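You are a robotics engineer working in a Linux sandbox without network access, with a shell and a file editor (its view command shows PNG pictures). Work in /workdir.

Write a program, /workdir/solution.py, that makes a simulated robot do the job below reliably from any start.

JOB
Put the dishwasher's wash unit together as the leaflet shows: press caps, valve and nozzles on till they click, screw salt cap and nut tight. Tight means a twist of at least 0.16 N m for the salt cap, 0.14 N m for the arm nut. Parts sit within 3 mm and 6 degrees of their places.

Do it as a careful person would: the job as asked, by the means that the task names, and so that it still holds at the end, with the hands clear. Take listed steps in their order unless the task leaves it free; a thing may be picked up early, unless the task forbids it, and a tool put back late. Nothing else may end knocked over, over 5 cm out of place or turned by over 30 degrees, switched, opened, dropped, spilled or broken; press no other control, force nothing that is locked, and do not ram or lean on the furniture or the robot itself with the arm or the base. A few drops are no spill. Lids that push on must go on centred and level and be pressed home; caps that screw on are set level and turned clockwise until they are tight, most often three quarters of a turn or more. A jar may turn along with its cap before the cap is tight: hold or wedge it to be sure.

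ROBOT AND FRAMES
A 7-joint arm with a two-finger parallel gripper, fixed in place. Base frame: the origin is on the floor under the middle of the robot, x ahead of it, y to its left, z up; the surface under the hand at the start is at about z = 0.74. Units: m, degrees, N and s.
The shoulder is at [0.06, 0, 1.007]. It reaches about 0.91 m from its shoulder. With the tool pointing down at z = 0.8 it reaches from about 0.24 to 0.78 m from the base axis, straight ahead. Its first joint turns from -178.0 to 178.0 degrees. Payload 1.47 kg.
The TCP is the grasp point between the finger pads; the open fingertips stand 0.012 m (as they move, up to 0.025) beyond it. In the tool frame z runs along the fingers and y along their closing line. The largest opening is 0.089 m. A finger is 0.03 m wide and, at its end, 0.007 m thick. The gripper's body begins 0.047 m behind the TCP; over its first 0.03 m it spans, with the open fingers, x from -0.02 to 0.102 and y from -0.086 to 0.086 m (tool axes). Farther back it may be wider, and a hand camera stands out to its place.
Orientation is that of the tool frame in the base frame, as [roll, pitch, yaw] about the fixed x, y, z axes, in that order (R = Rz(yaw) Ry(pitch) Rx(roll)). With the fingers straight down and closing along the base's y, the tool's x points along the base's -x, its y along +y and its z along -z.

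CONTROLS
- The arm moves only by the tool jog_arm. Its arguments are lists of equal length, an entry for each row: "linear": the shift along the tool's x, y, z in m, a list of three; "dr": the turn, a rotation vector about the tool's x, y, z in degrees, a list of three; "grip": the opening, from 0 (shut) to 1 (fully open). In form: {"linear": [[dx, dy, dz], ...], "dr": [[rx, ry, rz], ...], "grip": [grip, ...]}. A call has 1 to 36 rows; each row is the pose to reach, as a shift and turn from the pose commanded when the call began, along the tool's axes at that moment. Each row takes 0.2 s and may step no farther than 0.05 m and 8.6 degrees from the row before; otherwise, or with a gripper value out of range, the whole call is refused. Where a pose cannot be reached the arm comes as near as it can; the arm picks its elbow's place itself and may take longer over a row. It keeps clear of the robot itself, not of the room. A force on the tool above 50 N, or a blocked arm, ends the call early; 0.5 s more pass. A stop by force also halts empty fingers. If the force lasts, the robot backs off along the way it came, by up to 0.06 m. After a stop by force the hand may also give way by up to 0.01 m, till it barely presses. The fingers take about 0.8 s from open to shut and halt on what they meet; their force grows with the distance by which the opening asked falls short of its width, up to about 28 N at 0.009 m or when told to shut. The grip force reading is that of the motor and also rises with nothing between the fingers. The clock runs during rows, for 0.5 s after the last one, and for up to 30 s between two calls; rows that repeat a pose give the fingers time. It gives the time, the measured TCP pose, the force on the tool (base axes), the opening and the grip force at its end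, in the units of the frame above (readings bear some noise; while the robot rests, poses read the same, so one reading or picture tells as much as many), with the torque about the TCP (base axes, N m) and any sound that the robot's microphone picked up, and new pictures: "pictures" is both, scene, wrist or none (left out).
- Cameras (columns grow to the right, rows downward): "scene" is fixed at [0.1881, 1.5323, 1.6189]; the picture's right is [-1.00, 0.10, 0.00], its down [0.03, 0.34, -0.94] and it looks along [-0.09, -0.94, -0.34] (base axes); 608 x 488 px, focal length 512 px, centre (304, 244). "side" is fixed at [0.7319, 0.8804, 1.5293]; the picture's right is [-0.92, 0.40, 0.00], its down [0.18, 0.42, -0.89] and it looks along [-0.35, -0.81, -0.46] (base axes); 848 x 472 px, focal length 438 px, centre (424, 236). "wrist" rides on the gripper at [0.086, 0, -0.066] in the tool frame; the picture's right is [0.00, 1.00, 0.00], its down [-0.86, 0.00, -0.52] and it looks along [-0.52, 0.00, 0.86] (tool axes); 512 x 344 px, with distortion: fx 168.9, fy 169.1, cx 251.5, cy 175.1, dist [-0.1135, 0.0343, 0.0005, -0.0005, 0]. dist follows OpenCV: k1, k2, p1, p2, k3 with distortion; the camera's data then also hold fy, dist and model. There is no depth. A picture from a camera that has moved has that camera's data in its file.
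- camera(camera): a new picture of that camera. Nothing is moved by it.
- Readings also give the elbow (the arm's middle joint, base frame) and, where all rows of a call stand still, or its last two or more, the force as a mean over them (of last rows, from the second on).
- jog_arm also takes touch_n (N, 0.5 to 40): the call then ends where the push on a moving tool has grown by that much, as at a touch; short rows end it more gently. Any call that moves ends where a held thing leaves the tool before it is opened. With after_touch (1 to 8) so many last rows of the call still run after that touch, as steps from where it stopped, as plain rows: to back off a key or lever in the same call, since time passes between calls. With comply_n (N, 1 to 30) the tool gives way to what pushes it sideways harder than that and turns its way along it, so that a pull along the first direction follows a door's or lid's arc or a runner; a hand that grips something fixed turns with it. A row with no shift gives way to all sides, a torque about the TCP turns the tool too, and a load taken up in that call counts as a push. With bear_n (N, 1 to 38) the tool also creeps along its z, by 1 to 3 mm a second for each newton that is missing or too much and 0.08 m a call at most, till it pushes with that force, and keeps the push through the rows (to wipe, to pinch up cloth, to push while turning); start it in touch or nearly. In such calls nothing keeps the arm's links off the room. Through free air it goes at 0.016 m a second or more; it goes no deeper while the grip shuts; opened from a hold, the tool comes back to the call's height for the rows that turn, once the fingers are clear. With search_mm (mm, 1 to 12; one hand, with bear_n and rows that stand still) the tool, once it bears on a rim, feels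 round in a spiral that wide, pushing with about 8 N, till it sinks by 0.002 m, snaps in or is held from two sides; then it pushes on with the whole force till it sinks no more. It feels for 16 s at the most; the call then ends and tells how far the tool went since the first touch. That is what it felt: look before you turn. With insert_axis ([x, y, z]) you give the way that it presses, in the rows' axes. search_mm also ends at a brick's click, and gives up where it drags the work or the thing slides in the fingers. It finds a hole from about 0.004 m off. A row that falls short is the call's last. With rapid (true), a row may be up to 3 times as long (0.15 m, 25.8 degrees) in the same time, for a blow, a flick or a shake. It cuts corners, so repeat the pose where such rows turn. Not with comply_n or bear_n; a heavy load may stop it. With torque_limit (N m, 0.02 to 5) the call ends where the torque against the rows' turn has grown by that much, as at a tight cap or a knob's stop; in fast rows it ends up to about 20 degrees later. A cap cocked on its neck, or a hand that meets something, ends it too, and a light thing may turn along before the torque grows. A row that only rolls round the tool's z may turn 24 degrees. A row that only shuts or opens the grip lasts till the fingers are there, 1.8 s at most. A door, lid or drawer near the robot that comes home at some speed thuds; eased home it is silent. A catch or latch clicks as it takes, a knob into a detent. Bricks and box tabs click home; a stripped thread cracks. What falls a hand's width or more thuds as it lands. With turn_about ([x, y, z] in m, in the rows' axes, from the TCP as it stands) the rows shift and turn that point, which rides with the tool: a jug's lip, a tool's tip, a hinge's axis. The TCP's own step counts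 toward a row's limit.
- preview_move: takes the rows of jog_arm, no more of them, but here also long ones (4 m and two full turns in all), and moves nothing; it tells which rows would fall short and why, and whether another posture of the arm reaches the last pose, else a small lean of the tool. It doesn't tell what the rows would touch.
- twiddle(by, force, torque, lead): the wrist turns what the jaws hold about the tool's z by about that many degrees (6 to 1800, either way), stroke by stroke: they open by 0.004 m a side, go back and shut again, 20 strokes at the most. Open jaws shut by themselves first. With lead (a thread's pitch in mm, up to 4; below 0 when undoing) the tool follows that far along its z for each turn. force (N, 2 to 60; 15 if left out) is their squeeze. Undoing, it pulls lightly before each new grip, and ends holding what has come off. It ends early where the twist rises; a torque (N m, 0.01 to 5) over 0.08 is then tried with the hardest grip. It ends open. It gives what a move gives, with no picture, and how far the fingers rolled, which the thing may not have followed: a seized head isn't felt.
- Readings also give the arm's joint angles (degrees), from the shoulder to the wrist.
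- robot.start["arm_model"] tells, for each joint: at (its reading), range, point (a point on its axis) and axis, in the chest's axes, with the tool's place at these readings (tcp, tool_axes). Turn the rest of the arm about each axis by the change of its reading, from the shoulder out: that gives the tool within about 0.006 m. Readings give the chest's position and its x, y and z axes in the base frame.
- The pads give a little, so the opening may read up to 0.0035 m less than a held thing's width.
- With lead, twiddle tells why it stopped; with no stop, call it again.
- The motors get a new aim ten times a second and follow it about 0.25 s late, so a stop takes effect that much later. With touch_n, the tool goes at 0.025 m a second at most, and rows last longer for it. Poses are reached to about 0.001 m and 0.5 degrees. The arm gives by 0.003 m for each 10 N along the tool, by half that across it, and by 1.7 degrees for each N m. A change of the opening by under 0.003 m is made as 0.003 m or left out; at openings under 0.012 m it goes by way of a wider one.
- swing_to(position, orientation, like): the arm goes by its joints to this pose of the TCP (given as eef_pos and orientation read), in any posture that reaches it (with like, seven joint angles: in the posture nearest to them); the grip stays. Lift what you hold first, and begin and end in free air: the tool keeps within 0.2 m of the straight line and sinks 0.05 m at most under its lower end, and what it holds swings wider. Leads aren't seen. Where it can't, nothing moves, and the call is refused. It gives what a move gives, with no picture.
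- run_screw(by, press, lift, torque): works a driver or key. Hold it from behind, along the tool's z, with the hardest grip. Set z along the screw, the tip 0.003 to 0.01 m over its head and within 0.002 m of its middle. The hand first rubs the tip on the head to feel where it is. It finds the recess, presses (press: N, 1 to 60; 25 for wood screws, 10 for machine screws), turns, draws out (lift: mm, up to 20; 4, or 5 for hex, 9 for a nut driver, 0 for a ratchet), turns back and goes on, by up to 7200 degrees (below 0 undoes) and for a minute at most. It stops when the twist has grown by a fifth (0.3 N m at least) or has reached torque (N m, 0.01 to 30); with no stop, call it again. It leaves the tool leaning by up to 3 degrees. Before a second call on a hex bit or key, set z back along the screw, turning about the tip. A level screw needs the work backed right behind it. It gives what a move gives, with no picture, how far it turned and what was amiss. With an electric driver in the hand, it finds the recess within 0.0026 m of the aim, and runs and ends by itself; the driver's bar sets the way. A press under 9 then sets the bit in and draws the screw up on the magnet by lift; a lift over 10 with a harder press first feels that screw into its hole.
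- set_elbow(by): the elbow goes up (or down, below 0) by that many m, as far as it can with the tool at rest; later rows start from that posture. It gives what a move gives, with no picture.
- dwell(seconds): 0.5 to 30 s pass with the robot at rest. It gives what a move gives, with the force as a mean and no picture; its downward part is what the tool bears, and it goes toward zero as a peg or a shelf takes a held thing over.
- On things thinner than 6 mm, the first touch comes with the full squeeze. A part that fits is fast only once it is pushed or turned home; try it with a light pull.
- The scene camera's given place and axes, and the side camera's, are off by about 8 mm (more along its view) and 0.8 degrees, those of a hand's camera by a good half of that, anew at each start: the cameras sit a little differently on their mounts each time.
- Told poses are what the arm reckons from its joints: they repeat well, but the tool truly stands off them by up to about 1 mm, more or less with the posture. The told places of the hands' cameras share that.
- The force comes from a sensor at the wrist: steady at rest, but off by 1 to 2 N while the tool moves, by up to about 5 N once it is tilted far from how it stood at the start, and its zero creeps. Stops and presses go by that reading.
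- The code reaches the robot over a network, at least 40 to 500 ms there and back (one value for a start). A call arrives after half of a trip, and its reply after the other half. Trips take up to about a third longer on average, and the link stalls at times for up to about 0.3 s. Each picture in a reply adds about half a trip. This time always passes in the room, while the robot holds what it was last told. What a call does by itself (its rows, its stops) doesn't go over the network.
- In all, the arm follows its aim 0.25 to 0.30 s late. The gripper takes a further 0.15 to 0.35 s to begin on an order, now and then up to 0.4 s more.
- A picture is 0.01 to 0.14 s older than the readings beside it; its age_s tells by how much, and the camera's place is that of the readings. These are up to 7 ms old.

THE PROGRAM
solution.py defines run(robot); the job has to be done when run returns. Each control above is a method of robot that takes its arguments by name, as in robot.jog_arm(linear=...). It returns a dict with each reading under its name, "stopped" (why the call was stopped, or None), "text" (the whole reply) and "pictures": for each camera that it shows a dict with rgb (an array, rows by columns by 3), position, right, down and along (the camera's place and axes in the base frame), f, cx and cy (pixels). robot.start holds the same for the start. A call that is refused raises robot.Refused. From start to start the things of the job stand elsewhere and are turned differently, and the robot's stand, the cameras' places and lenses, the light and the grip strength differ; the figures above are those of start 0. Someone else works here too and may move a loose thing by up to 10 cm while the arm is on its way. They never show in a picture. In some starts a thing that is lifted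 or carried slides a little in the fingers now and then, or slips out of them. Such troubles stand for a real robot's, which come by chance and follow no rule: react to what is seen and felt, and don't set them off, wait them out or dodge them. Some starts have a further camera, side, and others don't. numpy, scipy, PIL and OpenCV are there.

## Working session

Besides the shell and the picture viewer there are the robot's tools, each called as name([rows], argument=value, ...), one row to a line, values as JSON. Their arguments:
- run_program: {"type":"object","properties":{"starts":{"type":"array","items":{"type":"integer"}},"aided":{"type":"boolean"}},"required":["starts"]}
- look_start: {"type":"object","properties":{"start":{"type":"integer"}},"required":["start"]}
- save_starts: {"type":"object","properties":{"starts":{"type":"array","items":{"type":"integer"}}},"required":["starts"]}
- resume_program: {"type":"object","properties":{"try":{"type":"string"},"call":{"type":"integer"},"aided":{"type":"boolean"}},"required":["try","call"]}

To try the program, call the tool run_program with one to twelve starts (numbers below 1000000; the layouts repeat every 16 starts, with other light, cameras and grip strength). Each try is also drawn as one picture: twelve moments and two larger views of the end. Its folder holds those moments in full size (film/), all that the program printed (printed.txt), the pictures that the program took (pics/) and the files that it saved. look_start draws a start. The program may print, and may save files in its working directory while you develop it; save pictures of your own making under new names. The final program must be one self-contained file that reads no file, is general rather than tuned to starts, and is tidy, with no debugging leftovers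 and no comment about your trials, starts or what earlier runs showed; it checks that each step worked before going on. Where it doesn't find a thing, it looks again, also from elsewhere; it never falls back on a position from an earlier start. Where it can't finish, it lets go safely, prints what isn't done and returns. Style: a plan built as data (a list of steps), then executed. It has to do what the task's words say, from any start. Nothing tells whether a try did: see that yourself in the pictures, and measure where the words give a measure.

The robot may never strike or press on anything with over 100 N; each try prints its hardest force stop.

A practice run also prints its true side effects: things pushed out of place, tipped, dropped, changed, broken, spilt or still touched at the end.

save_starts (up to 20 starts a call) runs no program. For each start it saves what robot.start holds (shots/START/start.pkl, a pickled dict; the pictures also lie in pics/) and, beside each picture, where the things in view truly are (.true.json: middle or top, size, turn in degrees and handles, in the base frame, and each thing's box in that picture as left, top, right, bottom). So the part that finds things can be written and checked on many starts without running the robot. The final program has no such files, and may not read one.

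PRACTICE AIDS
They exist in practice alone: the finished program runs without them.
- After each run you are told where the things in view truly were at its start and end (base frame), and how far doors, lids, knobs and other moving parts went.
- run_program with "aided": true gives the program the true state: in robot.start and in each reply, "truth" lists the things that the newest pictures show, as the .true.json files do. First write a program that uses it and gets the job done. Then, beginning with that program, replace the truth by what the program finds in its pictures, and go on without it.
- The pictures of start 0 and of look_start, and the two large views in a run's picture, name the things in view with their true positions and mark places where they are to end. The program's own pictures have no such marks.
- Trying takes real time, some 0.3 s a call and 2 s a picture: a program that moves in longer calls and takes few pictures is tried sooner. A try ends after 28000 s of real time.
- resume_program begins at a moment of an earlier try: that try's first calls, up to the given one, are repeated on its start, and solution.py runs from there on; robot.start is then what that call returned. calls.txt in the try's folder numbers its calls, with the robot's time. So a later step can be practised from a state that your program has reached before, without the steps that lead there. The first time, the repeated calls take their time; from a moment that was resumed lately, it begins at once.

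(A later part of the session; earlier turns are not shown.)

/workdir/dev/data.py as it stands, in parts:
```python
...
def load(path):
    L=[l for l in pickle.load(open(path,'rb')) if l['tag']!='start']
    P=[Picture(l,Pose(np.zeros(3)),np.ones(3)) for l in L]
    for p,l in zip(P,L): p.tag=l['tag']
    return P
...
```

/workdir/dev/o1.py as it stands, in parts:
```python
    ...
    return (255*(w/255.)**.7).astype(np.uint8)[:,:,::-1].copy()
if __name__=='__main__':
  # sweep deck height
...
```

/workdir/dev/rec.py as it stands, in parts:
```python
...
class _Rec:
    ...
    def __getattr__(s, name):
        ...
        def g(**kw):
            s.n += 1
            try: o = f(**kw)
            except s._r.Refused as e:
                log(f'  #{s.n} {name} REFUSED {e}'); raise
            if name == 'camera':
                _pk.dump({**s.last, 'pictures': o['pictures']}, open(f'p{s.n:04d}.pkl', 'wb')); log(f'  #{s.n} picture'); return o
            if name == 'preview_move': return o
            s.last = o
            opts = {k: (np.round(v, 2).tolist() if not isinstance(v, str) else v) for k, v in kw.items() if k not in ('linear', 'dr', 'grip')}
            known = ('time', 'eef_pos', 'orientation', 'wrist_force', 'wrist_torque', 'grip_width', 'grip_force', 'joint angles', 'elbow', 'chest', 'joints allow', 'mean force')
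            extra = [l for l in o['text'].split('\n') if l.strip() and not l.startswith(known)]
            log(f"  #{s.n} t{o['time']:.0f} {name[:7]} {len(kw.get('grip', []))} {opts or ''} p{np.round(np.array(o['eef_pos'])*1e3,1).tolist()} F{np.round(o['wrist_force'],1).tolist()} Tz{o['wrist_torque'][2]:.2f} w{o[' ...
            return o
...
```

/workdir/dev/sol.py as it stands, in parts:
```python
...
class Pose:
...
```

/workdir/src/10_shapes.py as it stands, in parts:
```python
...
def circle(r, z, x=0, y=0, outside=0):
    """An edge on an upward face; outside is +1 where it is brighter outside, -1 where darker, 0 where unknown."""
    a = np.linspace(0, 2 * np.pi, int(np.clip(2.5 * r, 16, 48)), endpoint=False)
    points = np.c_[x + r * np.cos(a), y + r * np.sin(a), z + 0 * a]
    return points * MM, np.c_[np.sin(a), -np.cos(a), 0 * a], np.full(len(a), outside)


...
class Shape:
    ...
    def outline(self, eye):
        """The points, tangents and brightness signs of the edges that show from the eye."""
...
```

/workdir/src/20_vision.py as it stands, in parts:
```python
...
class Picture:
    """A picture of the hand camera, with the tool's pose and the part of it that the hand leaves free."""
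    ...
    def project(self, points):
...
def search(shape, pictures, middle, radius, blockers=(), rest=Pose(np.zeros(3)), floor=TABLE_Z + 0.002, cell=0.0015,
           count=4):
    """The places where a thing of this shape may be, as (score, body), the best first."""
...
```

```bash
cd /workdir/runs/007_start96; ls | head -20 | tr '\n' ' '; tail -1 log.txt; grep -n "=====" log.txt | cut -c1-60 | head -3; sed -n '/^base/,/fine filter.,/p' log.txt | grep -v picture | cut -c1-330 | head -150
```

```text
cal.pkl calls.txt film film.png log.txt p0003.pkl p0005.pkl p0007.pkl p0009.pkl p0011.pkl p0013.pkl p0015.pkl p0017.pkl p0019.pkl p0021.pkl p0023.pkl p0025.pkl p0027.pkl p0029.pkl p0031.pkl real 2148 cpu 65 calls 458
59:===== Step(part='salt strainer', at=(96, 52), entry=13, f
91:===== Step(part='float', at=(30, 60), entry=34, foot=0, f
125:===== Step(part='drain rotor', at=(-94, 52), entry=24, f
base [ 508.32 -148.07  740.07] 92.05250734230587 leaflet [717.54 -13.59 738.48] trays [(array([437.82, 162.29, 739.34]), np.float64(7.945829004756971)), (array([ 444.77, -465.5 ,  738.55]), np.float64(-0.048724437447386026))]
salt strainer [ 662.26 -522.76  740.  ]
float [434.79  77.22 744.  ]
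drain rotor [423.   235.14 744.  ]
salt cap [327.56 218.79 744.  ]
float cap [518.29  96.77 744.  ]
drain cover [434.11 155.97 744.  ]
fine filter [329.49 217.38 744.  ]
check valve [360.82  64.83 744.  ]
sump sieve [531.75 222.09 744.  ]
coarse filter [341.34 132.88 744.  ]
feed tower [ 511.06 -464.58  744.  ]
bearing ring [ 470.02 -535.71  744.  ]
spray arm [ 445.24 -385.73  744.  ]
arm nut [536.   186.69 744.  ]
blue nozzle [ 324.88 -460.54  744.  ]
blue nozzle [ 366.9  -495.67  744.  ]
blue nozzle [ 359.76 -545.76  744.  ]
blue nozzle [ 412.87 -428.72  744.  ]
orange nozzle [ 398.97 -476.59  744.  ]
orange nozzle [ 320.8  -515.87  744.  ]
===== Step(part='salt strainer', at=(96, 52), entry=13, foot=0, fastening='lay', torque=0.0)
  #38 t127 jog_arm 13  p[596.3, -465.7, 809.6] F[0.3, 0.0, 0.1] Tz0.00 w88.8/0 j3,7 19,6
nadir [-0.03 -0.32  1.35] 1.0 73
grasp 0.0 17.99999999999997 0.030309880201739334
  #40 t129 jog_arm 6  p[651.5, -513.7, 835.4] F[0.8, 0.0, 0.2] Tz-0.03 w88.8/0 j3,7 18,7
  #41 t131 jog_arm 2  p[651.5, -513.8, 835.4] F[0.9, -0.1, 0.2] Tz-0.03 w41.2/0 j3,7 18,7
  #42 t132 jog_arm 3  p[651.5, -514.4, 798.3] F[0.8, 0.0, 0.5] Tz-0.02 w41.2/0 j3,7 17,7
  #43 t134 jog_arm 2 {'touch_n': 5} p[651.5, -514.7, 785.2] F[0.8, 0.0, 0.4] Tz-0.03 w41.2/0 j3,7 17,7
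stop None err [-0.06  0.71 -0.12]
  #44 t135 jog_arm 2  p[651.5, -514.7, 785.2] F[0.8, -0.1, 0.5] Tz-0.03 w32.4/28 j3,7 17,7
in hand [-0.62 -0.66 45.9 ] tool moved [0. 0. 0.]
  seen in hand [-0.4   0.1  -0.29] [-0.23 -0.94 -0.07] 0.91 86
  #46 t137 jog_arm 4  p[651.5, -514.7, 835.1] F[0.7, 0.0, 0.0] Tz-0.02 w32.4/27 j3,7 17,6
seat grasp -0.08514131836227534 0.007160344271872642
  #47 t143 jog_arm 25  p[439.1, -51.9, 851.6] F[0.1, 0.4, 0.2] Tz-0.02 w32.4/28 j3,7 38,-20
  seen in hand [ 0.32  0.33 -0.67] [-0.03 -0.51 -0.  ] 0.93 88
base refit [0.1  0.06 0.02] -0.04908254299718351 0.99 323
  #49 t144 jog_arm 2  p[439.8, -52.1, 840.8] F[0.2, 0.5, 0.2] Tz-0.03 w32.4/28 j3,7 39,-20
over [-0.15 -0.23 16.86]
  #50 t147 jog_arm 8 {'touch_n': 4} p[440.5, -51.8, 825.3] F[0.2, 0.2, 0.4] Tz0.00 w32.4/28 j3,7 41,-18 stopped in row 8: the force on the tool changed by as much as was asked; the commanded pose now lies on the row's line, as far along as the tool got
stop stopped in row 8: the force on the tool changed by as much as was asked; the commanded pose now lies on the row's line, as far along as the tool got foot [ 0.13 -0.94  1.36]
  seen in hand [-0.91  0.15 -0.41] [-0.03 -1.86 -0.01] 0.83 88
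  #52 t148 jog_arm 2  p[440.5, -51.8, 825.3] F[0.3, 0.2, -0.1] Tz-0.01 w41.2/0 j3,7 41,-18
  #53 t150 jog_arm 4  p[440.6, -52.2, 885.4] F[0.4, 0.4, 0.0] Tz-0.03 w41.2/0 j3,7 35,-20
  #55 t152 jog_arm 6  p[366.8, -42.4, 860.0] F[0.3, 0.1, -0.4] Tz0.00 w41.2/0 j3,7 36,-17
check [0.83 0.41 2.35] -0.008633109555660212 0.97 177
===== Step(part='float', at=(30, 60), entry=34, foot=0, fastening='lay', torque=0.0)
  #57 t155 jog_arm 8  p[349.1, 59.6, 827.6] F[0.1, 0.0, -0.1] Tz0.00 w41.2/0 j3,7 43,-20
nadir [ 0.22  0.29 -0.11] 1.0 48
grasp 0.0 0.0 0.009176188500475333
  #59 t157 jog_arm 6  p[435.1, 77.3, 823.9] F[-0.4, -0.2, -0.1] Tz-0.01 w41.2/0 j3,7 55,-4
  #60 t158 jog_arm 2  p[435.0, 77.4, 823.9] F[-0.5, -0.2, 0.1] Tz-0.01 w35.2/0 j3,7 55,-4
  #61 t160 jog_arm 3  p[434.5, 77.2, 792.3] F[0.0, 0.2, -0.1] Tz-0.01 w35.2/0 j3,7 54,6
  #62 t161 jog_arm 2 {'touch_n': 5} p[434.9, 77.7, 773.6] F[0.1, 0.4, 0.2] Tz0.00 w35.2/0 j3,7 50,12
stop None err [-0.07 -0.21 -0.13]
  #63 t163 jog_arm 2  p[435.0, 77.7, 773.7] F[0.1, 0.4, 0.5] Tz0.00 w26.0/28 j3,7 50,12
in hand [-0.13  0.19 29.81] tool moved [ 0.1   0.02 -0.1 ]
  seen in hand [-2.12  0.27  1.29] [ 0.46 -1.86  0.  ] 0.88 48
  #65 t165 jog_arm 4  p[434.9, 77.4, 823.5] F[0.1, 0.2, -0.3] Tz0.00 w26.0/28 j3,7 56,-4
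seat grasp 120.0188452751662 0.005668326868415376
  #66 t170 jog_arm 22  p[447.0, -120.4, 858.7] F[0.4, 0.2, -0.1] Tz-0.01 w26.0/28 j3,7 29,-122
  seen in hand [-1.88  0.02  0.85] [0.45 0.82 0.  ] 0.76 46
base refit [-0.    0.03  0.23] -0.017893416943422835 1.0 168
  #68 t171 jog_arm 2  p[447.2, -120.5, 848.4] F[-0.1, 0.5, -0.3] Tz0.00 w26.0/27 j3,7 29,-122
over [-0.31  0.05 38.27]
  #69 t173 jog_arm 15 {'touch_n': 4} p[447.3, -120.2, 841.7] F[-0.1, 0.4, -0.5] Tz-0.01 w26.0/28 j3,7 29,-121 stopped in row 4: the force on the tool changed by as much as was asked; the commanded pose now lies on the row's line, as far along as the tool got
stop stopped in row 4: the force on the tool changed by as much as was asked; the commanded pose now lies on the row's line, as far along as the tool got foot [ 0.03 -0.05 31.57]
  #70 t192 jog_arm 5 {'bear_n': 10, 'search_mm': 3, 'insert_axis': [-0.01, -0.0, 1.0]} p[444.3, -119.2, 808.8] F[-0.1, 0.5, 0.9] Tz-0.01 w25.6/28 j3,7 27,-116 the tool went since the first touch: [-0.0033, 0.0011, -0.0009] stopped in row 5: it sank and bears again, or is held from two sides; the commanded pose is now the measure
searched [ 0.67  2.83 -1.33]
  seen in hand [-2.35 -0.02  0.37] [-1.72 -0.14  0.01] 0.71 45
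  #72 t193 jog_arm 2  p[444.3, -119.2, 808.8] F[-0.1, 0.3, -0.2] Tz0.00 w34.8/0 j3,7 27,-116
  #73 t195 jog_arm 5  p[444.5, -118.8, 868.9] F[0.2, 0.5, -0.4] Tz-0.02 w34.8/0 j3,7 27,-121
  #75 t200 jog_arm 21  p[364.1, -93.9, 854.1] F[0.0, -0.2, 0.3] Tz0.00 w34.8/0 j3,7 39,-16
check [-2.79  0.42  0.18] -0.002261181679841684 0.77 123
===== Step(part='drain rotor', at=(-94, 52), entry=24, foot=0, fastening='lay', torque=0.0)
  #77 t204 jog_arm 13  p[349.5, 188.7, 833.6] F[-0.1, 0.1, 0.3] Tz0.00 w34.8/0 j3,7 62,-21
nadir [0.43 0.3  0.11] 0.9871794871794872 78
grasp 0.0 0.0 0.01921150069599616
  #79 t206 jog_arm 6  p[423.9, 235.7, 833.0] F[0.2, -0.1, -0.2] Tz0.00 w34.8/0 j3,7 68,15
  #80 t208 jog_arm 2  p[423.8, 235.7, 833.0] F[0.3, -0.1, -0.2] Tz-0.01 w22.8/0 j3,7 68,15
  #81 t210 jog_arm 3  p[422.9, 235.7, 797.1] F[-0.1, -0.3, -0.4] Tz0.01 w22.8/0 j3,7 59,21
  #82 t211 jog_arm 2 {'touch_n': 5} p[423.6, 235.5, 782.7] F[-0.1, 0.3, -0.1] Tz0.00 w22.8/0 j3,7 56,23
stop None err [0.17 0.05 0.05]
  #83 t212 jog_arm 2  p[423.6, 235.4, 782.8] F[0.0, 0.3, -0.1] Tz0.00 w14.0/28 j3,7 56,23
in hand [-0.05 -0.13 38.69] tool moved [-0.05  0.08 -0.1 ]
  seen in hand [-0.31  0.39  0.27] [ 0.21  1.69 -0.  ] 0.82 62
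  #85 t214 jog_arm 4  p[423.1, 235.6, 832.5] F[0.0, -0.2, -0.6] Tz-0.01 w14.0/28 j3,7 69,15
seat grasp 0.06313703923609637 0.003810445621777823
  #86 t220 jog_arm 25  p[459.6, -243.4, 857.8] F[0.3, 0.1, 0.0] Tz0.00 w14.0/28 j3,7 46,9
  seen in hand [ 0.34 -0.58 -0.12] [-0.06  0.74 -0.  ] 0.78 58
base refit [-1.2   0.65 -0.25] 0.356380160474572 0.93 285
  #88 t222 jog_arm 2  p[458.6, -242.9, 846.4] F[0.1, 0.0, 0.1] Tz0.00 w14.0/28 j3,7 45,9
over [ 0.41 -0.17 27.64]
  #89 t225 jog_arm 12 {'touch_n': 4} p[458.7, -243.7, 818.6] F[-0.1, -0.2, -0.1] Tz0.00 w14.0/28 j3,7 42,12 stopped in row 12: the force on the tool changed by as much as was asked; the commanded pose now lies on the row's line, as far along as the tool got
stop stopped in row 12: the force on the tool changed by as much as was asked; the commanded pose now lies on the row's line, as far along as the tool got foot [-0.4  -0.23 -0.16]
  seen in hand [ 0.33  0.3  -2.23] [-0.76 -2.5   0.01] 0.76 59
  #91 t227 jog_arm 2  p[458.7, -243.6, 818.6] F[-0.1, -0.2, -0.3] Tz0.00 w22.8/0 j3,7 42,12
  #92 t229 jog_arm 5  p[458.4, -243.5, 878.8] F[0.0, -0.1, -0.5] Tz0.00 w22.8/0 j3,7 45,6
  #94 t231 jog_arm 6  p[384.1, -197.5, 859.1] F[0.2, 0.0, 0.0] Tz0.00 w22.8/0 j3,7 44,-8
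check [ 0.39 -0.52  0.08] -0.000388551972150708 0.9 192
===== Step(part='salt cap', at=(96, 52), entry=26, foot=0, fastening='screw', torque=0.16)
  #96 t236 jog_arm 17  p[259.9, 164.0, 819.2] F[0.0, 0.2, -0.2] Tz0.00 w22.8/0 j3,7 48,-28
nadir [0. 0. 0.] 0.0 0
grasp -75.0 0.0 0.00349537277970325
  #98 t240 jog_arm 14  p[328.2, 219.3, 827.0] F[-0.1, -0.1, -0.2] Tz-0.01 w22.8/0 j3,7 73,46
  #99 t241 jog_arm 2  p[328.2, 219.2, 827.0] F[-0.1, -0.1, -0.3] Tz-0.01 w60.0/0 j3,7 73,46
  #100 t243 jog_arm 3  p[327.5, 219.4, 801.1] F[0.5, -0.1, 0.0] Tz0.00 w60.0/0 j3,7 82,46
  #101 t244 jog_arm 3 {'touch_n': 5} p[327.8, 219.1, 777.4] F[0.2, 0.0, -0.3] Tz0.01 w60.0/0 j3,7 95,46
stop None err [ 0.01 -0.39 -0.12]
  #102 t246 jog_arm 2  p[327.7, 219.0, 777.4] F[0.2, 0.0, -0.3] Tz0.00 w52.8/28 j3,7 94,46
in hand [ 0.07  0.26 33.4 ] tool moved [-0.02  0.14  0.  ]
  seen in hand [0.67 0.82 0.37] [-1.28  2.55 -0.01] 0.7 56
  #104 t248 jog_arm 4  p[327.6, 219.2, 827.3] F[0.3, -0.1, -0.5] Tz0.00 w52.8/28 j3,7 73,46
seat grasp 15.027140831880729 0.007121345597651985
  #105 t252 jog_arm 17  p[450.7, -53.7, 854.1] F[0.3, -0.3, -0.8] Tz0.01 w52.8/27 j3,7 34,-18
  seen in hand [ 6.   -0.15 -4.86] [ 0.41  3.5  -0.  ] 0.94 51
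base refit [ 0.11 -0.26  0.41] 0.018653983384922412 0.97 211
  #107 t254 jog_arm 2  p[450.8, -53.3, 843.8] F[0.7, -0.4, -0.1] Tz0.01 w52.8/28 j3,7 34,-17
over [ 0.2  -0.11 29.93]
  #108 t255 jog_arm 12 {'touch_n': 4} p[451.9, -53.7, 839.2] F[0.1, -0.3, 0.8] Tz0.00 w52.8/28 j3,7 34,-17 stopped in row 4: the force on the tool changed by as much as was asked; the commanded pose now lies on the row's line, as far along as the tool got
stop stopped in row 4: the force on the tool changed by as much as was asked; the commanded pose now lies on the row's line, as far along as the tool got foot [-0.24 -1.25 25.33]
  #109 t273 jog_arm 5 {'bear_n': 10, 'search_mm': 3, 'insert_axis': [-0.0, -0.0, 1.0]} p[452.0, -51.1, 838.3] F[-1.5, -1.4, 8.4] Tz0.00 w52.8/28 j3,7 32,-15 the tool went since the first touch: [0.0002, 0.0028, -0.0004]
searched [ 2.24 -1.47 24.43]
  seen in hand [ 5.71  0.02 -5.16] [0.08 2.91 0.  ] 0.94 48
  #111 t324 twiddle 0 {'by': 720, 'force': 20, 'torque': 0.24, 'lead': 2.0} p[454.0, -52.0, 838.3] F[0.0, -0.5, -0.6] Tz0.01 w66.0/0 j3,7 7,-15 fingers rolled: 720.0 strokes: 6
twiddled [ 1.65 -3.23 24.43]
  #112 t376 twiddle 0 {'by': 720, 'force': 20, 'torque': 0.24, 'lead': 2.0} p[453.8, -51.5, 839.3] F[0.5, -0.2, 0.0] Tz0.00 w66.0/0 j3,7 -0,-14 fingers rolled: 720.0 strokes: 6
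twiddled [ 2.19 -2.64 25.43]
  #113 t427 twiddle 0 {'by': 720, 'force': 20, 'torque': 0.24, 'lead': 2.0} p[454.4, -50.1, 841.7] F[0.4, 0.0, -0.8] Tz0.01 w65.6/0 j3,7 -2,-14 fingers rolled: 720.0 strokes: 6
twiddled [ 3.61 -3.   27.84]
  #114 t428 jog_arm 2  p[454.4, -50.0, 841.7] F[0.4, 0.0, -0.8] Tz0.01 w59.6/0 j3,7 -2,-14
  #115 t430 jog_arm 4  p[453.1, -49.7, 901.1] F[0.5, -0.4, -0.5] Tz0.00 w59.6/0 j3,7 -2,-13
  #117 t432 jog_arm 8  p[363.5, -41.5, 864.9] F[0.5, -0.3, -0.8] Tz0.01 w59.6/0 j3,7 -1,1
check [-0.36  0.68  2.1 ] -0.0025020929237768996 0.46 135
===== Step(part='float cap', at=(30, 60), entry=34, foot=22, fastening='press', torque=0.0)
  #119 t435 jog_arm 9  p[432.5, 78.7, 822.8] F[0.1, -0.4, -0.4] Tz0.01 w59.6/0 j3,7 8,-0
nadir [-0.22  0.19 -0.25] 1.0 20
grasp 0.0 0.0 0.020151295847991933
  #121 t438 jog_arm 6  p[518.0, 96.7, 822.3] F[-0.1, 0.0, -0.5] Tz0.01 w59.6/0 j3,7 8,2
  #122 t439 jog_arm 2  p[517.9, 96.7, 822.3] F[-0.1, 0.0, -0.6] Tz0.01 w24.8/0 j3,7 8,2
  #123 t440 jog_arm 3  p[517.1, 96.6, 786.6] F[0.3, -0.2, -0.7] Tz0.01 w24.8/0 j3,7 7,3
  #124 t442 jog_arm 2 {'touch_n': 5} p[517.6, 96.9, 771.6] F[0.3, -0.2, -0.5] Tz0.01 w24.8/0 j3,7 7,3
stop None err [-0.47 -0.03  0.83]
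  #125 t444 jog_arm 2  p[517.6, 96.9, 771.7] F[0.3, -0.2, -0.4] Tz0.01 w16.0/28 j3,7 7,3
in hand [ 0.47  0.03 27.95] tool moved [-0.  -0.  -0.1]
  seen in hand [-3.56 -0.03  3.96] [ 1.06 -1.84 -0.02] 0.67 18
  #127 t445 jog_arm 4  p[517.0, 96.9, 822.4] F[0.3, 0.0, -1.0] Tz0.00 w16.0/28 j3,7 8,2
seat grasp -0.052198438799990754 0.005495214336488415
  #128 t448 jog_arm 12  p[443.9, -120.0, 857.3] F[0.4, 0.0, -0.9] Tz0.00 w16.0/28 j3,7 -6,0
```

View /workdir/runs/007_start96/film.png

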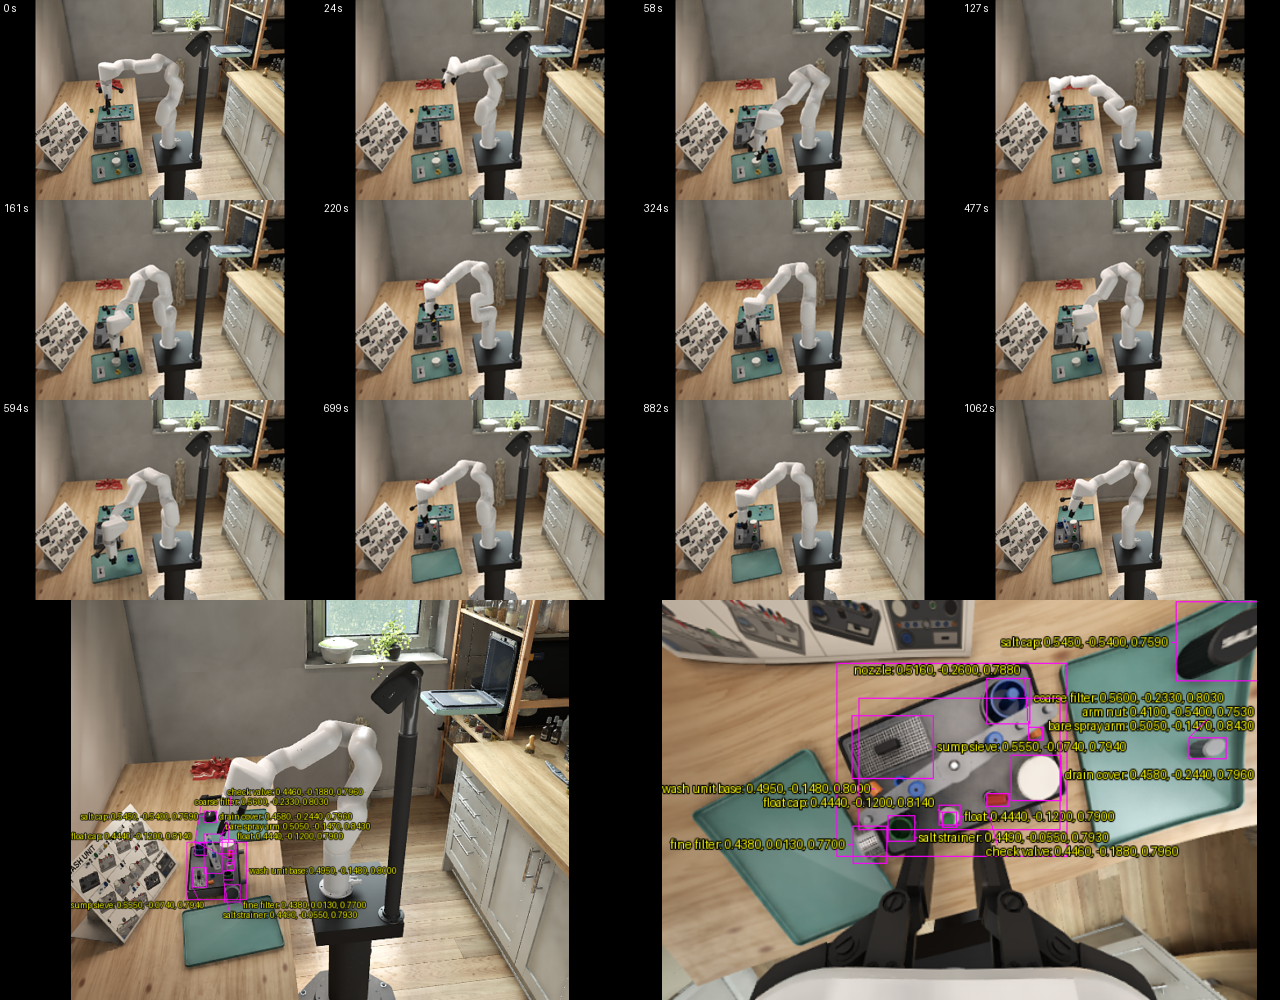

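```bash
cd /workdir/runs; ls -l --time-style=full-iso 006_*/log.pkl 006_*/calls.txt | awk '{print $7,$9}'; cd 007_start96; ls -l --time-style=full-iso p0003.pkl p0039.pkl p0045.pkl p0110.pkl p0116.pkl | awk '{print $7,$9}'; head -3 calls.txt | cut -c1-200; sed -n '/Step(part=.float cap/,$p' log.txt | grep -E "^[a-z=]|bear_n|sound|twiddle|seen" | sed -E 's/stopped in row [0-9]+: the force on the tool changed.*got/TOUCH/; s/, .insert_axis[^}]*//; s/j3,7 [-0-9,]*//; s/; the commanded pose is now.*//; s/jog_arm//; s/Step.part=//' | cut -c1-200 | head -175
```

```text
00:00:00.000000000 006_start0/calls.txt
01:46:45.732926367 006_start0/log.pkl
00:00:00.000000000 006_start1/calls.txt
01:46:19.396925256 006_start1/log.pkl
00:00:00.000000000 006_start13/calls.txt
01:46:17.672925184 006_start13/log.pkl
00:00:00.000000000 006_start6/calls.txt
01:46:21.912925362 006_start6/log.pkl
00:00:00.000000000 006_start7/calls.txt
01:46:19.332925254 006_start7/log.pkl
00:00:00.000000000 006_start9/calls.txt
01:46:43.180926259 006_start9/log.pkl
02:18:20.672525670 p0003.pkl
02:20:37.724116677 p0039.pkl
02:20:44.711037504 p0045.pkl
02:24:17.349472505 p0110.pkl
02:29:01.199569120 p0116.pkl
1 1.2 s jog_arm
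2 7.8 s jog_arm
3 8.0 s camera
===== 'float cap', at=(30, 60), entry=34, foot=22, fastening='press', torque=0.0)
nadir [-0.22  0.19 -0.25] 1.0 20
grasp 0.0 0.0 0.020151295847991933
stop None err [-0.47 -0.03  0.83]
in hand [ 0.47  0.03 27.95] tool moved [-0.  -0.  -0.1]
  seen in hand [-3.56 -0.03  3.96] [ 1.06 -1.84 -0.02] 0.67 18
seat grasp -0.052198438799990754 0.005495214336488415
  seen in hand [-3.67  0.04  4.38] [ 0.46 -2.4  -0.04] 0.85 20
base refit [-0.07 -0.22 -0.29] 0.06407167861510743 0.99 246
over [ 0.06  0.69 37.87]
stop TOUCH foot [ 0.15  0.49 31.67]
  #132 t460  5 {'bear_n': 10, 'search_mm': 3} p[443.1, -120.3, 835.2] F[0.0, -0.1, 0.6] Tz0.01 w16.0/28  the tool went since the first touch: [-0.0015, -0.0006, 0.0002] stopped in row 5: it sank and b
searched [-0.15  1.21 27.09]
  #133 t462  8 {'bear_n': 15} p[443.5, -120.3, 834.8] F[-7.0, 2.0, 15.5] Tz0.01 w16.0/28 
pressed 15 [-0.17  0.81 26.69]
  #134 t464  8 {'bear_n': 25} p[445.0, -120.6, 829.0] F[-6.7, 2.6, 21.8] Tz0.02 w15.6/28  heard: snap
pressed 25 [-0.58 -0.82 20.89]
  #135 t467  8 {'bear_n': 36} p[446.2, -120.8, 825.2] F[-13.1, 3.0, 35.4] Tz0.02 w15.2/28 
pressed 36 [-0.97 -1.96 17.09]
  seen in hand [-2.35 -0.38  1.03] [-0.31 -9.1   0.08] 0.62 16
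check [-1.   -0.38  2.63] 0.00013076972092562755 0.93 59
===== 'drain cover', at=(-94, 52), entry=25, foot=0, fastening='press', torque=0.0)
nadir [ 0.05  0.18 -1.04] 1.0 48
grasp 0.0 0.0 0.03722906873652352
stop None err [0.07 0.19 0.2 ]
in hand [ 0.04 -0.25 32.44] tool moved [-0.   0.  -0.2]
  seen in hand [-1.03  0.28  0.52] [ 0.01 -0.98 -0.  ] 0.89 47
seat grasp 0.2410992167000643 0.009422275803296788
  seen in hand [-0.48 -0.12  0.58] [ 0.06 -1.03 -0.  ] 1.0 47
base refit [-0.51 -0.06 -0.28] 0.17995119996317044 0.92 252
over [-0.34 -0.1  29.16]
stop TOUCH foot [-0.17  0.26  0.46]
  #155 t501  8 {'bear_n': 15} p[458.2, -243.9, 812.4] F[-6.1, 3.5, 14.9] Tz-0.02 w55.6/28 
pressed 15 [-0.41  0.02  0.06]
  #156 t503  8 {'bear_n': 25} p[459.1, -244.3, 808.4] F[-7.7, 4.8, 24.2] Tz-0.02 w55.2/26  heard: snap
pressed 25 [-0.9  -1.03 -3.94]
  #157 t506  8 {'bear_n': 36} p[460.4, -245.3, 802.3] F[-9.8, 6.1, 34.6] Tz-0.12 w54.8/27 
pressed 36 [ -1.8   -2.25 -10.04]
  seen in hand [-5.26 -0.13  3.97] [ 0.07 -5.08 -0.03] 0.35 49
check [-0.28 -0.19 -1.11] -0.004450267587969847 0.99 135
===== 'fine filter', at=(-88, -50), entry=12, foot=0, fastening='lay', torque=0.0)
nadir [ 0.35 -0.02 -0.  ] 0.0 96
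grasp 0.0 8.537736562175269e-07 0.013322322672065692
stop None err [-1.14 -1.36 -2.74]
in hand [ 1.13  1.58 40.69] tool moved [0. 0. 0.]
  seen in hand [ 1.14  1.18 -2.81] [ 0.09 -0.14  0.  ] 0.11 73
seat grasp 0.37117256440248525 0.008100691163571204
  seen in hand [-1.6   0.3   4.16] [-0.66  0.4  -0.  ] 0.16 81
base refit [-0.11 -0.17  0.41] 0.009256892140399486 0.92 172
over [ 0.1   0.25 16.1 ]
stop None foot [ 1.08 -0.2  -1.9 ]
  seen in hand [-0.39  0.36 -0.86] [-0.35 -0.86  0.  ] 0.24 74
check [-0.15 -0.19 -0.93] -0.0010889441026620261 0.58 231
===== 'check valve', at=(-32, 60), entry=8, foot=0, fastening='press', torque=0.0)
nadir [ 0.12  0.67 -0.16] 1.0 36
grasp 0.0 0.0 0.013147767714821484
stop None err [-1.22 -0.26 -2.18]
in hand [ 1.21  0.47 38.96] tool moved [ 0.  -0.  -0.1]
  seen in hand [-4.68  0.47  3.92] [ 0.09 -3.23  0.02] 0.68 38
seat grasp -74.82894883114938 0.0062750321192038185
  seen in hand [-4.65 -0.42  5.41] [ 0.62  4.77 -0.03] 0.76 37
base refit [ 0.33  0.05 -0.25] 0.03891023835836904 1.0 97
over [ 0.18  0.43 12.68]
stop TOUCH foot [-0.04  0.63  8.48]
  #196 t574  5 {'bear_n': 10, 'search_mm': 3} p[444.4, -184.7, 824.9] F[-0.3, 0.0, 1.1] Tz0.00 w15.6/28  the tool went since the first touch: [-0.003, -0.0035, -0.0003] stopped in row 5: it sank and b
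searched [-3.56  1.38  5.93]
  #197 t576  8 {'bear_n': 15} p[444.4, -185.0, 824.1] F[-6.4, 2.8, 14.5] Tz0.01 w15.6/28 
pressed 15 [-3.79  1.37  5.13]
  #198 t578  8 {'bear_n': 25} p[445.0, -185.4, 823.1] F[-10.9, 3.6, 24.4] Tz0.03 w15.6/28 
pressed 25 [-4.35  0.82  4.13]
  #199 t581  8 {'bear_n': 36} p[445.0, -186.0, 816.8] F[-16.7, 5.6, 35.1] Tz0.09 w15.6/28 
pressed 36 [-4.8   0.89 -2.17]
  seen in hand [-0.37  0.19 -1.46] [-0.59  2.28  0.03] 0.36 33
check [ 0.4   0.83 -4.15] -0.00016197414873886373 0.37 97
===== 'sump sieve', at=(72, -52), entry=4, foot=0, fastening='lay', torque=0.0)
nadir [-0.57 -0.76 -2.64] 0.8505747126436781 87
grasp 72.63625005568164 3.194528460426227e-06 0.008306986960986426
stop None err [-0.26 -0.51 -0.08]
in hand [ 0.21  0.57 31.74] tool moved [ 0.  -0.  -0.1]
  seen in hand [0.48 0.08 0.34] [-0.67  1.07 -0.04] 0.94 53
seat grasp 100.89639761711561 0.006993885581552161
  seen in hand [-1.4   0.27  0.81] [ 1.16  2.22 -0.02] 0.96 52
base refit [-0.21 -0.48  0.09] -0.05928256462811987 1.0 60
over [0.4  0.15 7.92]
stop TOUCH foot [-0.31 -0.22  1.92]
  seen in hand [ 2.4  -0.17 -1.4 ] [0.37 1.6  0.18] 0.96 53
check [ 0.46 -0.91 -0.29] 0.11287261417993477 0.78 176
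===== 'coarse filter', at=(-88, -50), entry=32, foot=2, fastening='lay', torque=0.0)
nadir [0.18 0.43 0.32] 1.0 65
grasp 0.0 8.537736562175269e-07 0.039972805659782576
stop None err [ 0.02  0.14 -0.23]
in hand [ 0.07  0.01 58.78] tool moved [-0.09 -0.04  0.1 ]
  seen in hand [-0.64  0.39  0.17] [ 0.12  3.21 -0.02] 0.84 57
seat grasp 0.07073772398615574 0.0039344886633681415
  seen in hand [-1.09  0.7   4.03] [-1.24  5.45 -0.02] 0.78 58
base refit [-0.12  0.29  0.55] 0.023391244744630058 1.0 114
over [ 0.01  0.43 35.93]
stop None foot [ 0.18 -0.17  0.43]
  seen in hand [ 0.09  0.44 -0.56] [-0.1  -2.89  0.02] 0.71 72
check [ 0.5  -0.35 -2.78] -0.0015885850836809823 0.87 188
===== 'feed tower', at=(0, 0), entry=79, foot=0, fastening='lay', torque=0.0)
nadir [ 0.18 -0.13  0.54] 0.7358490566037735 53
grasp 0.0 0.0 0.03808066189752352
stop None err [ 0.18 -0.2  -0.25]
in hand [-0.09  0.11 50.96] tool moved [-0.   0.  -0.3]
  seen in hand [-1.2  -0.07  1.1 ] [-0.53 -0.52 -0.  ] 0.94 62
seat grasp 0.0320792701603807 0.01436404378917551
  seen in hand [-1.81  0.46  2.15] [-1.04  0.9   0.  ] 0.89 64
base refit [ 0.09 -0.14 -0.89] 0.04571007877075317 1.0 149
over [-0.16  0.48 83.03]
stop TOUCH foot [-0.4  -0.41  0.63]
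  seen in hand [-1.51 -0.02  0.97] [-0.4  -0.79 -0.  ] 0.74 61
check [ 0.08 -0.42  0.03] 0.0003244355782499042 0.83 151
===== 'bearing ring', at=(0, 0), entry=79, foot=42, fastening='lay', torque=0.0)
nadir [ 0.27 -0.34 -0.55] 0.7291666666666666 48
grasp 0.0 0.0 0.0209063578136812
stop None err [-0.31 -0.5  -0.47]
in hand [ 0.36  0.45 27.25] tool moved [-0.   0.  -0.2]
  seen in hand [-2.81 -0.15  1.45] [ 0.03 -1.74 -0.  ] 0.89 45
seat grasp -0.23640448437714667 0.0040079147172104816
  seen in hand [-2.85  0.02  1.31] [0.76 0.16 0.  ] 0.81 47
base refit [0.05 0.16 0.25] -0.039649367012714265 0.96 123
over [ 0.61 -0.1  82.89]
stop None foot [-0.36 -0.64 41.29]
  seen in hand [-3.59  0.17  1.58] [ 0.51 -3.18 -0.01] 0.74 47
check [-0.01 -0.29 -0.4 ] 0.0004572940866296449 0.77 117
===== 'spray arm', at=(0, 0), entry=79, foot=52, fastening='lay', torque=0.0)
nadir [ 0.07 -0.07  1.42] 0.8673469387755102 98
grasp 45.27571102013016 2.4148365298515273e-06 0.008741853512172302
stop None err [ 0.19  0.1  -0.06]
in hand [-0.19 -0.1  27.28] tool moved [ 0.  -0.  -0.2]
  seen in hand [-0.47  0.87 -0.98] [-2.17  0.48  0.17] 0.88 78
seat grasp -69.37103898586926 0.010382035498994248
  seen in hand [-0.16 -0.52 -0.68] [0.39 1.18 0.27] 0.91 80
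base refit [ 0.15 -0.33 -0.19] -0.03423547408789318 1.0 98
over [ 0.05  0.37 83.35]
stop TOUCH foot [-0.18 -0.32 53.45]
  seen in hand [-0.24 -0.08 -1.15] [-0.28  0.73  0.32] 0.77 79
check [0.6  0.05 2.48] -0.06010357410883671 0.83 265
===== 'arm nut', at=(0, 0), entry=79, foot=66, fastening='screw', torque=0.14)
nadir [0. 0. 0.] 0.0 35
grasp 0.0 0.0 0.02762505481352237
stop None err [ 0.07 -0.2  -0.39]
in hand [-0.13  0.25 30.  ] tool moved [-0.  -0.  -0.1]
  seen in hand [-0.  0.  0.] [-0. -0. -0.] 0.0 0
seat grasp 0.09170444038252867 0.006012507295716285
  seen in hand [ 0. -0.  0.] [ 0. -0. -0.] 0.0 0
base refit [-0.19  0.21 -0.03] 0.05733943367712868 0.99 105
over [ 0.05  0.01 83.16]
stop TOUCH foot [-0.16 -0.28 73.66]
  #314 t780  5 {'bear_n': 10, 'search_mm': 3} p[504.6, -148.9, 883.5] F[1.2, -1.4, 8.4] Tz-0.01 w0.0/23  the tool went since the first touch: [-0.0017, -0.001, 0.0001]
searched [-1.13  0.81 73.66]
  seen in hand [ 0. -0.  0.] [ 0. -0. -0.] 0.0 0
  #316 t782 twiddle 0 {'by': 720, 'force': 20, 'torque': 0.22, 'lead': 2.0} p[502.4, -148.7, 883.6] F[-0.5, -0.3, 0.2] Tz0.00 w0.0/22  fingers rolled: 0.0 strokes: 0 stopped: the jaws are shut, and ho
twiddled [-0.7   3.34 73.76]
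check [1.64 0.41 3.54] 0.00028580632539387807 0.3 98
===== 'blue nozzle', at=(-45, 0), entry=75, foot=66, fastening='press', torque=0.0)
nadir [ 0.23 -0.17 -0.45] 1.0 20
grasp -15.0 0.0 0.006010196560909002
stop None err [ 0.72 -0.41  0.43]
in hand [-0.72  0.5  29.45] tool moved [ 0.05 -0.19 -0.2 ]
  seen in hand [-4.1  -0.26  3.23] [ 0.16 -2.62 -0.01] 0.82 17
seat grasp -29.883341170875894 0.004748554284082048
  seen in hand [-4.11 -0.    3.43] [-0.51 -2.45 -0.01] 1.0 17
arm [0.35 0.26 1.17] -0.2051862572577079 0.86 50
base refit [-0.13 -0.01 -0.04] 0.008479540379823902 1.0 111
over [ 0.42 -0.24 78.84]
stop TOUCH foot [ 0.62 -0.34 71.34]
  #335 t827  5 {'bear_n': 10, 'search_mm': 3} p[508.7, -194.1, 878.2] F[0.7, 2.4, 8.2] Tz-0.02 w15.6/28  the tool went since the first touch: [-0.0002, -0.0002, -0.0016]
searched [ 0.64 -0.73 68.95]
  #336 t829  8 {'bear_n': 15} p[509.4, -193.9, 877.3] F[-1.6, 3.9, 15.7] Tz0.00 w15.6/28 
pressed 15 [ 1.48 -0.62 68.04]
  #337 t832  8 {'bear_n': 25} p[511.5, -194.4, 870.0] F[-3.6, 5.4, 25.2] Tz0.05 w15.6/28  heard: snap
pressed 25 [ 3.84 -1.04 60.74]
  #338 t834  8 {'bear_n': 36} p[512.2, -194.3, 869.6] F[-7.2, 6.5, 36.7] Tz0.16 w15.6/29 
```

```bash
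cd /workdir/runs/007_start96
sed -n '/Step(part=.blue nozzle., at=(-45/,$p' log.txt | grep -E "^(=|over|stop [sT]|searched|pressed|check|arm)|snap" | sed -E 's/stopped in row [0-9]+: the force on the tool changed.*got/TOUCH/; s/.*(heard.*)/\1/; s/Step.part=//' | cut -c1-90 | tr '\n' '|' | sed 's/=====/\n/g'; echo; grep -E "=====|picture" log.txt | sed -E "s/=====.*part='([a-z ]*)'.*/\n\1:/; s/ *#([0-9]+) picture/\1/" | tr '\n' ' '
cd /workdir/dev; cat > view.py <<'E'
from data import *
import os
def pic(run,n):
    d=f'/workdir/runs/{run}/';p,R,w=pickle.load(open(d+'cal.pkl','rb'))
    r=pickle.load(open(d+f'p{n:04d}.pkl','rb'));P=Picture(r,Pose(p,R),w);P.reply=r;P.raw=r['pictures']['wrist']['rgb'];return P
def crop(P,at=None,half=48,k=5,bodies=(),label=''):
    u,v=P.project(P.tool([0,0,.025]) if at is None else at).round().astype(int)
    u=np.clip(u,half,512-half);v=np.clip(v,half,344-half)
    im=cv2.resize(P.raw[v-half:v+half,u-half:u+half,::-1],None,fx=k,fy=k,interpolation=cv2.INTER_CUBIC)
    for b in bodies:
        for a,c in P.outline(b)[1]: cv2.circle(im,(int(round((a-u+half+.5)*k-.5)),int(round((c-v+half+.5)*k-.5))),1,(255,0,255),-1)
    cv2.putText(im,str(label),(3,14),0,.5,(0,255,255),1);return im
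def sheet(ims,cols,name='a'):
    ims=list(ims);ims+=[ims[0]*0]*(-len(ims)%cols)
    cv2.imwrite(f'/workdir/pics/{name}.png',np.vstack([np.hstack(ims[i:i+cols]) for i in range(0,len(ims),cols)]))
if __name__=='__main__':
    run=sys.argv[1];ns=[int(x) for x in sys.argv[3:]]
    if sys.argv[2]=='full': sheet([cv2.putText(pic(run,n).raw[:300,:,::-1].copy(),str(n),(3,14),0,.5,(0,255,255),1) for n in ns],min(3,len(ns)))
    else: sheet([crop(pic(run,n),half=int(sys.argv[2]),k=max(2,160//int(sys.argv[2])),label=n) for n in ns],min(4,len(ns)))
E
```

```text
 'blue nozzle', at=(-45, 0), entry=75, foot=66, fastening='press', torque=0.0)|arm [0.35 0.26 1.17] -0.2051862572577079 0.86 50|over [ 0.42 -0.24 78.84]|stop TOUCH foot [ 0.62 -0.34 71.34]|searched [ 0.64 -0.73 68.95]|pressed 15 [ 1.48 -0.62 68.04]|heard: snap|pressed 25 [ 3.84 -1.04 60.74]|pressed 36 [ 4.71 -0.82 60.35]|check [-2.44  0.99  0.26] -0.0013944954172586677 0.87 61|
 'blue nozzle', at=(45, 0), entry=75, foot=66, fastening='press', torque=0.0)|arm [ 1.03 -0.48  0.1 ] -0.1606310115531926 0.4020618556701031 97|over [-0.04  0.45 78.84]|stop TOUCH foot [ 0.86  0.35 71.74]|searched [ 3.59  0.84 68.54]|pressed 15 [ 4.87  1.08 66.54]|heard: snap|pressed 25 [ 7.71  0.57 60.15]|pressed 36 [ 8.93  0.45 59.45]|check [ 0.94 -1.06  0.57] 0.0006661085538439693 0.84 61|
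 'blue nozzle', at=(-77, 0), entry=75, foot=66, fastening='press', torque=0.0)|arm [ 0.19  0.4  -0.1 ] 0.2259533958627742 0.5483870967741935 31|over [ 0.15 -0.01 78.26]|stop TOUCH foot [ 1.06  0.61 68.36]|pressed 15 [ 4.45 -0.05 64.35]|pressed 25 [ 6.61 -1.09 60.15]|pressed 36 [ 8.26 -3.32 53.15]|check [ 0.51 -0.   -1.99] 0.00012530616970707342 0.26 61|
 'blue nozzle', at=(77, 0), entry=75, foot=66, fastening='press', torque=0.0)|arm [-0.98 -0.13  0.61] 0.02081087073912613 0.8958333333333334 48|over [-0.02 -0.37 77.7 ]|stop TOUCH foot [ 1.61 -0.01 69.  ]|searched [ 3.09 -0.59 65.8 ]|pressed 15 [ 5.15 -0.7  63.9 ]|pressed 25 [ 7.59 -1.85 60.9 ]|pressed 36 [10.6  -2.75 56.6 ]|check [-0.82  0.09 -2.52] -0.00022715804848871812 0.34 61|
 'orange nozzle', at=(-109, 0), entry=75, foot=66, fastening='press', torque=0.0)|arm [-0.03  0.24  0.55] -0.06045644557801211 0.2727272727272727 11|over [-0.49 -0.59 78.32]|pressed 15 [ 2.02 -0.28 54.92]|pressed 25 [ 4.8   0.36 51.73]|pressed 36 [ 7.95  0.89 49.84]|check [-0.4  -0.29 -1.52] -0.0008154807384244123 0.3 61|
 'orange nozzle', at=(109, 0), entry=75, foot=66, fastening='press', torque=0.0)|arm [-0.21 -0.41  0.98] 0.2234153166967019 0.3275862068965517 58|over [ 0.23 -0.61 78.38]|pressed 15 [ 5.45 -0.6  52.48]|pressed 25 [ 9.43 -0.38 45.98]|pressed 36 [11.83 -0.35 44.29]|check [0.09 0.74 0.81] 0.00016524722974509132 0.34 61|
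3 5 7 9 11 13 15 17 19 21 23 25 27 29 31 33 35 37  salt strainer: 39 45 48 51 54 56  float: 58 64 67 71 74 76  drain rotor: 78 84 87 90 93 95  salt cap: 97 103 106 110 116 118  float cap: 120 126 129 136 139 141  drain cover: 143 149 152 158 161 163  fine filter: 165 171 174 177 180 182  check valve: 184 190 193 200 203 205  sump sieve: 207 213 216 219 222 224  coarse filter: 226 232 235 238 241 243  feed tower: 245 251 254 257 260 262  bearing ring: 264 270 273 276 279 281  spray arm: 283 289 292 295 298 300  arm nut: 302 308 311 315 319 321  blue nozzle: 323 329 332 339 342 344  blue nozzle: 346 352 355 362 365 367  blue nozzle: 369 375 378 384 387 389  blue nozzle: 391 397 400 407 410 412  orange nozzle: 414 420 423 429 432 434  orange nozzle: 436 442 445 451 454 456 458 
```

```bash
cd /workdir/dev; python view.py 007_start96 32 64 67 74 84 126 129 136 139 190 193 200 203 329 332 339 342; cp ../pics/a.png ../pics/b.png; python view.py 007_start96 full 56 141 205 243 300 344
```

```text
(no output)
```

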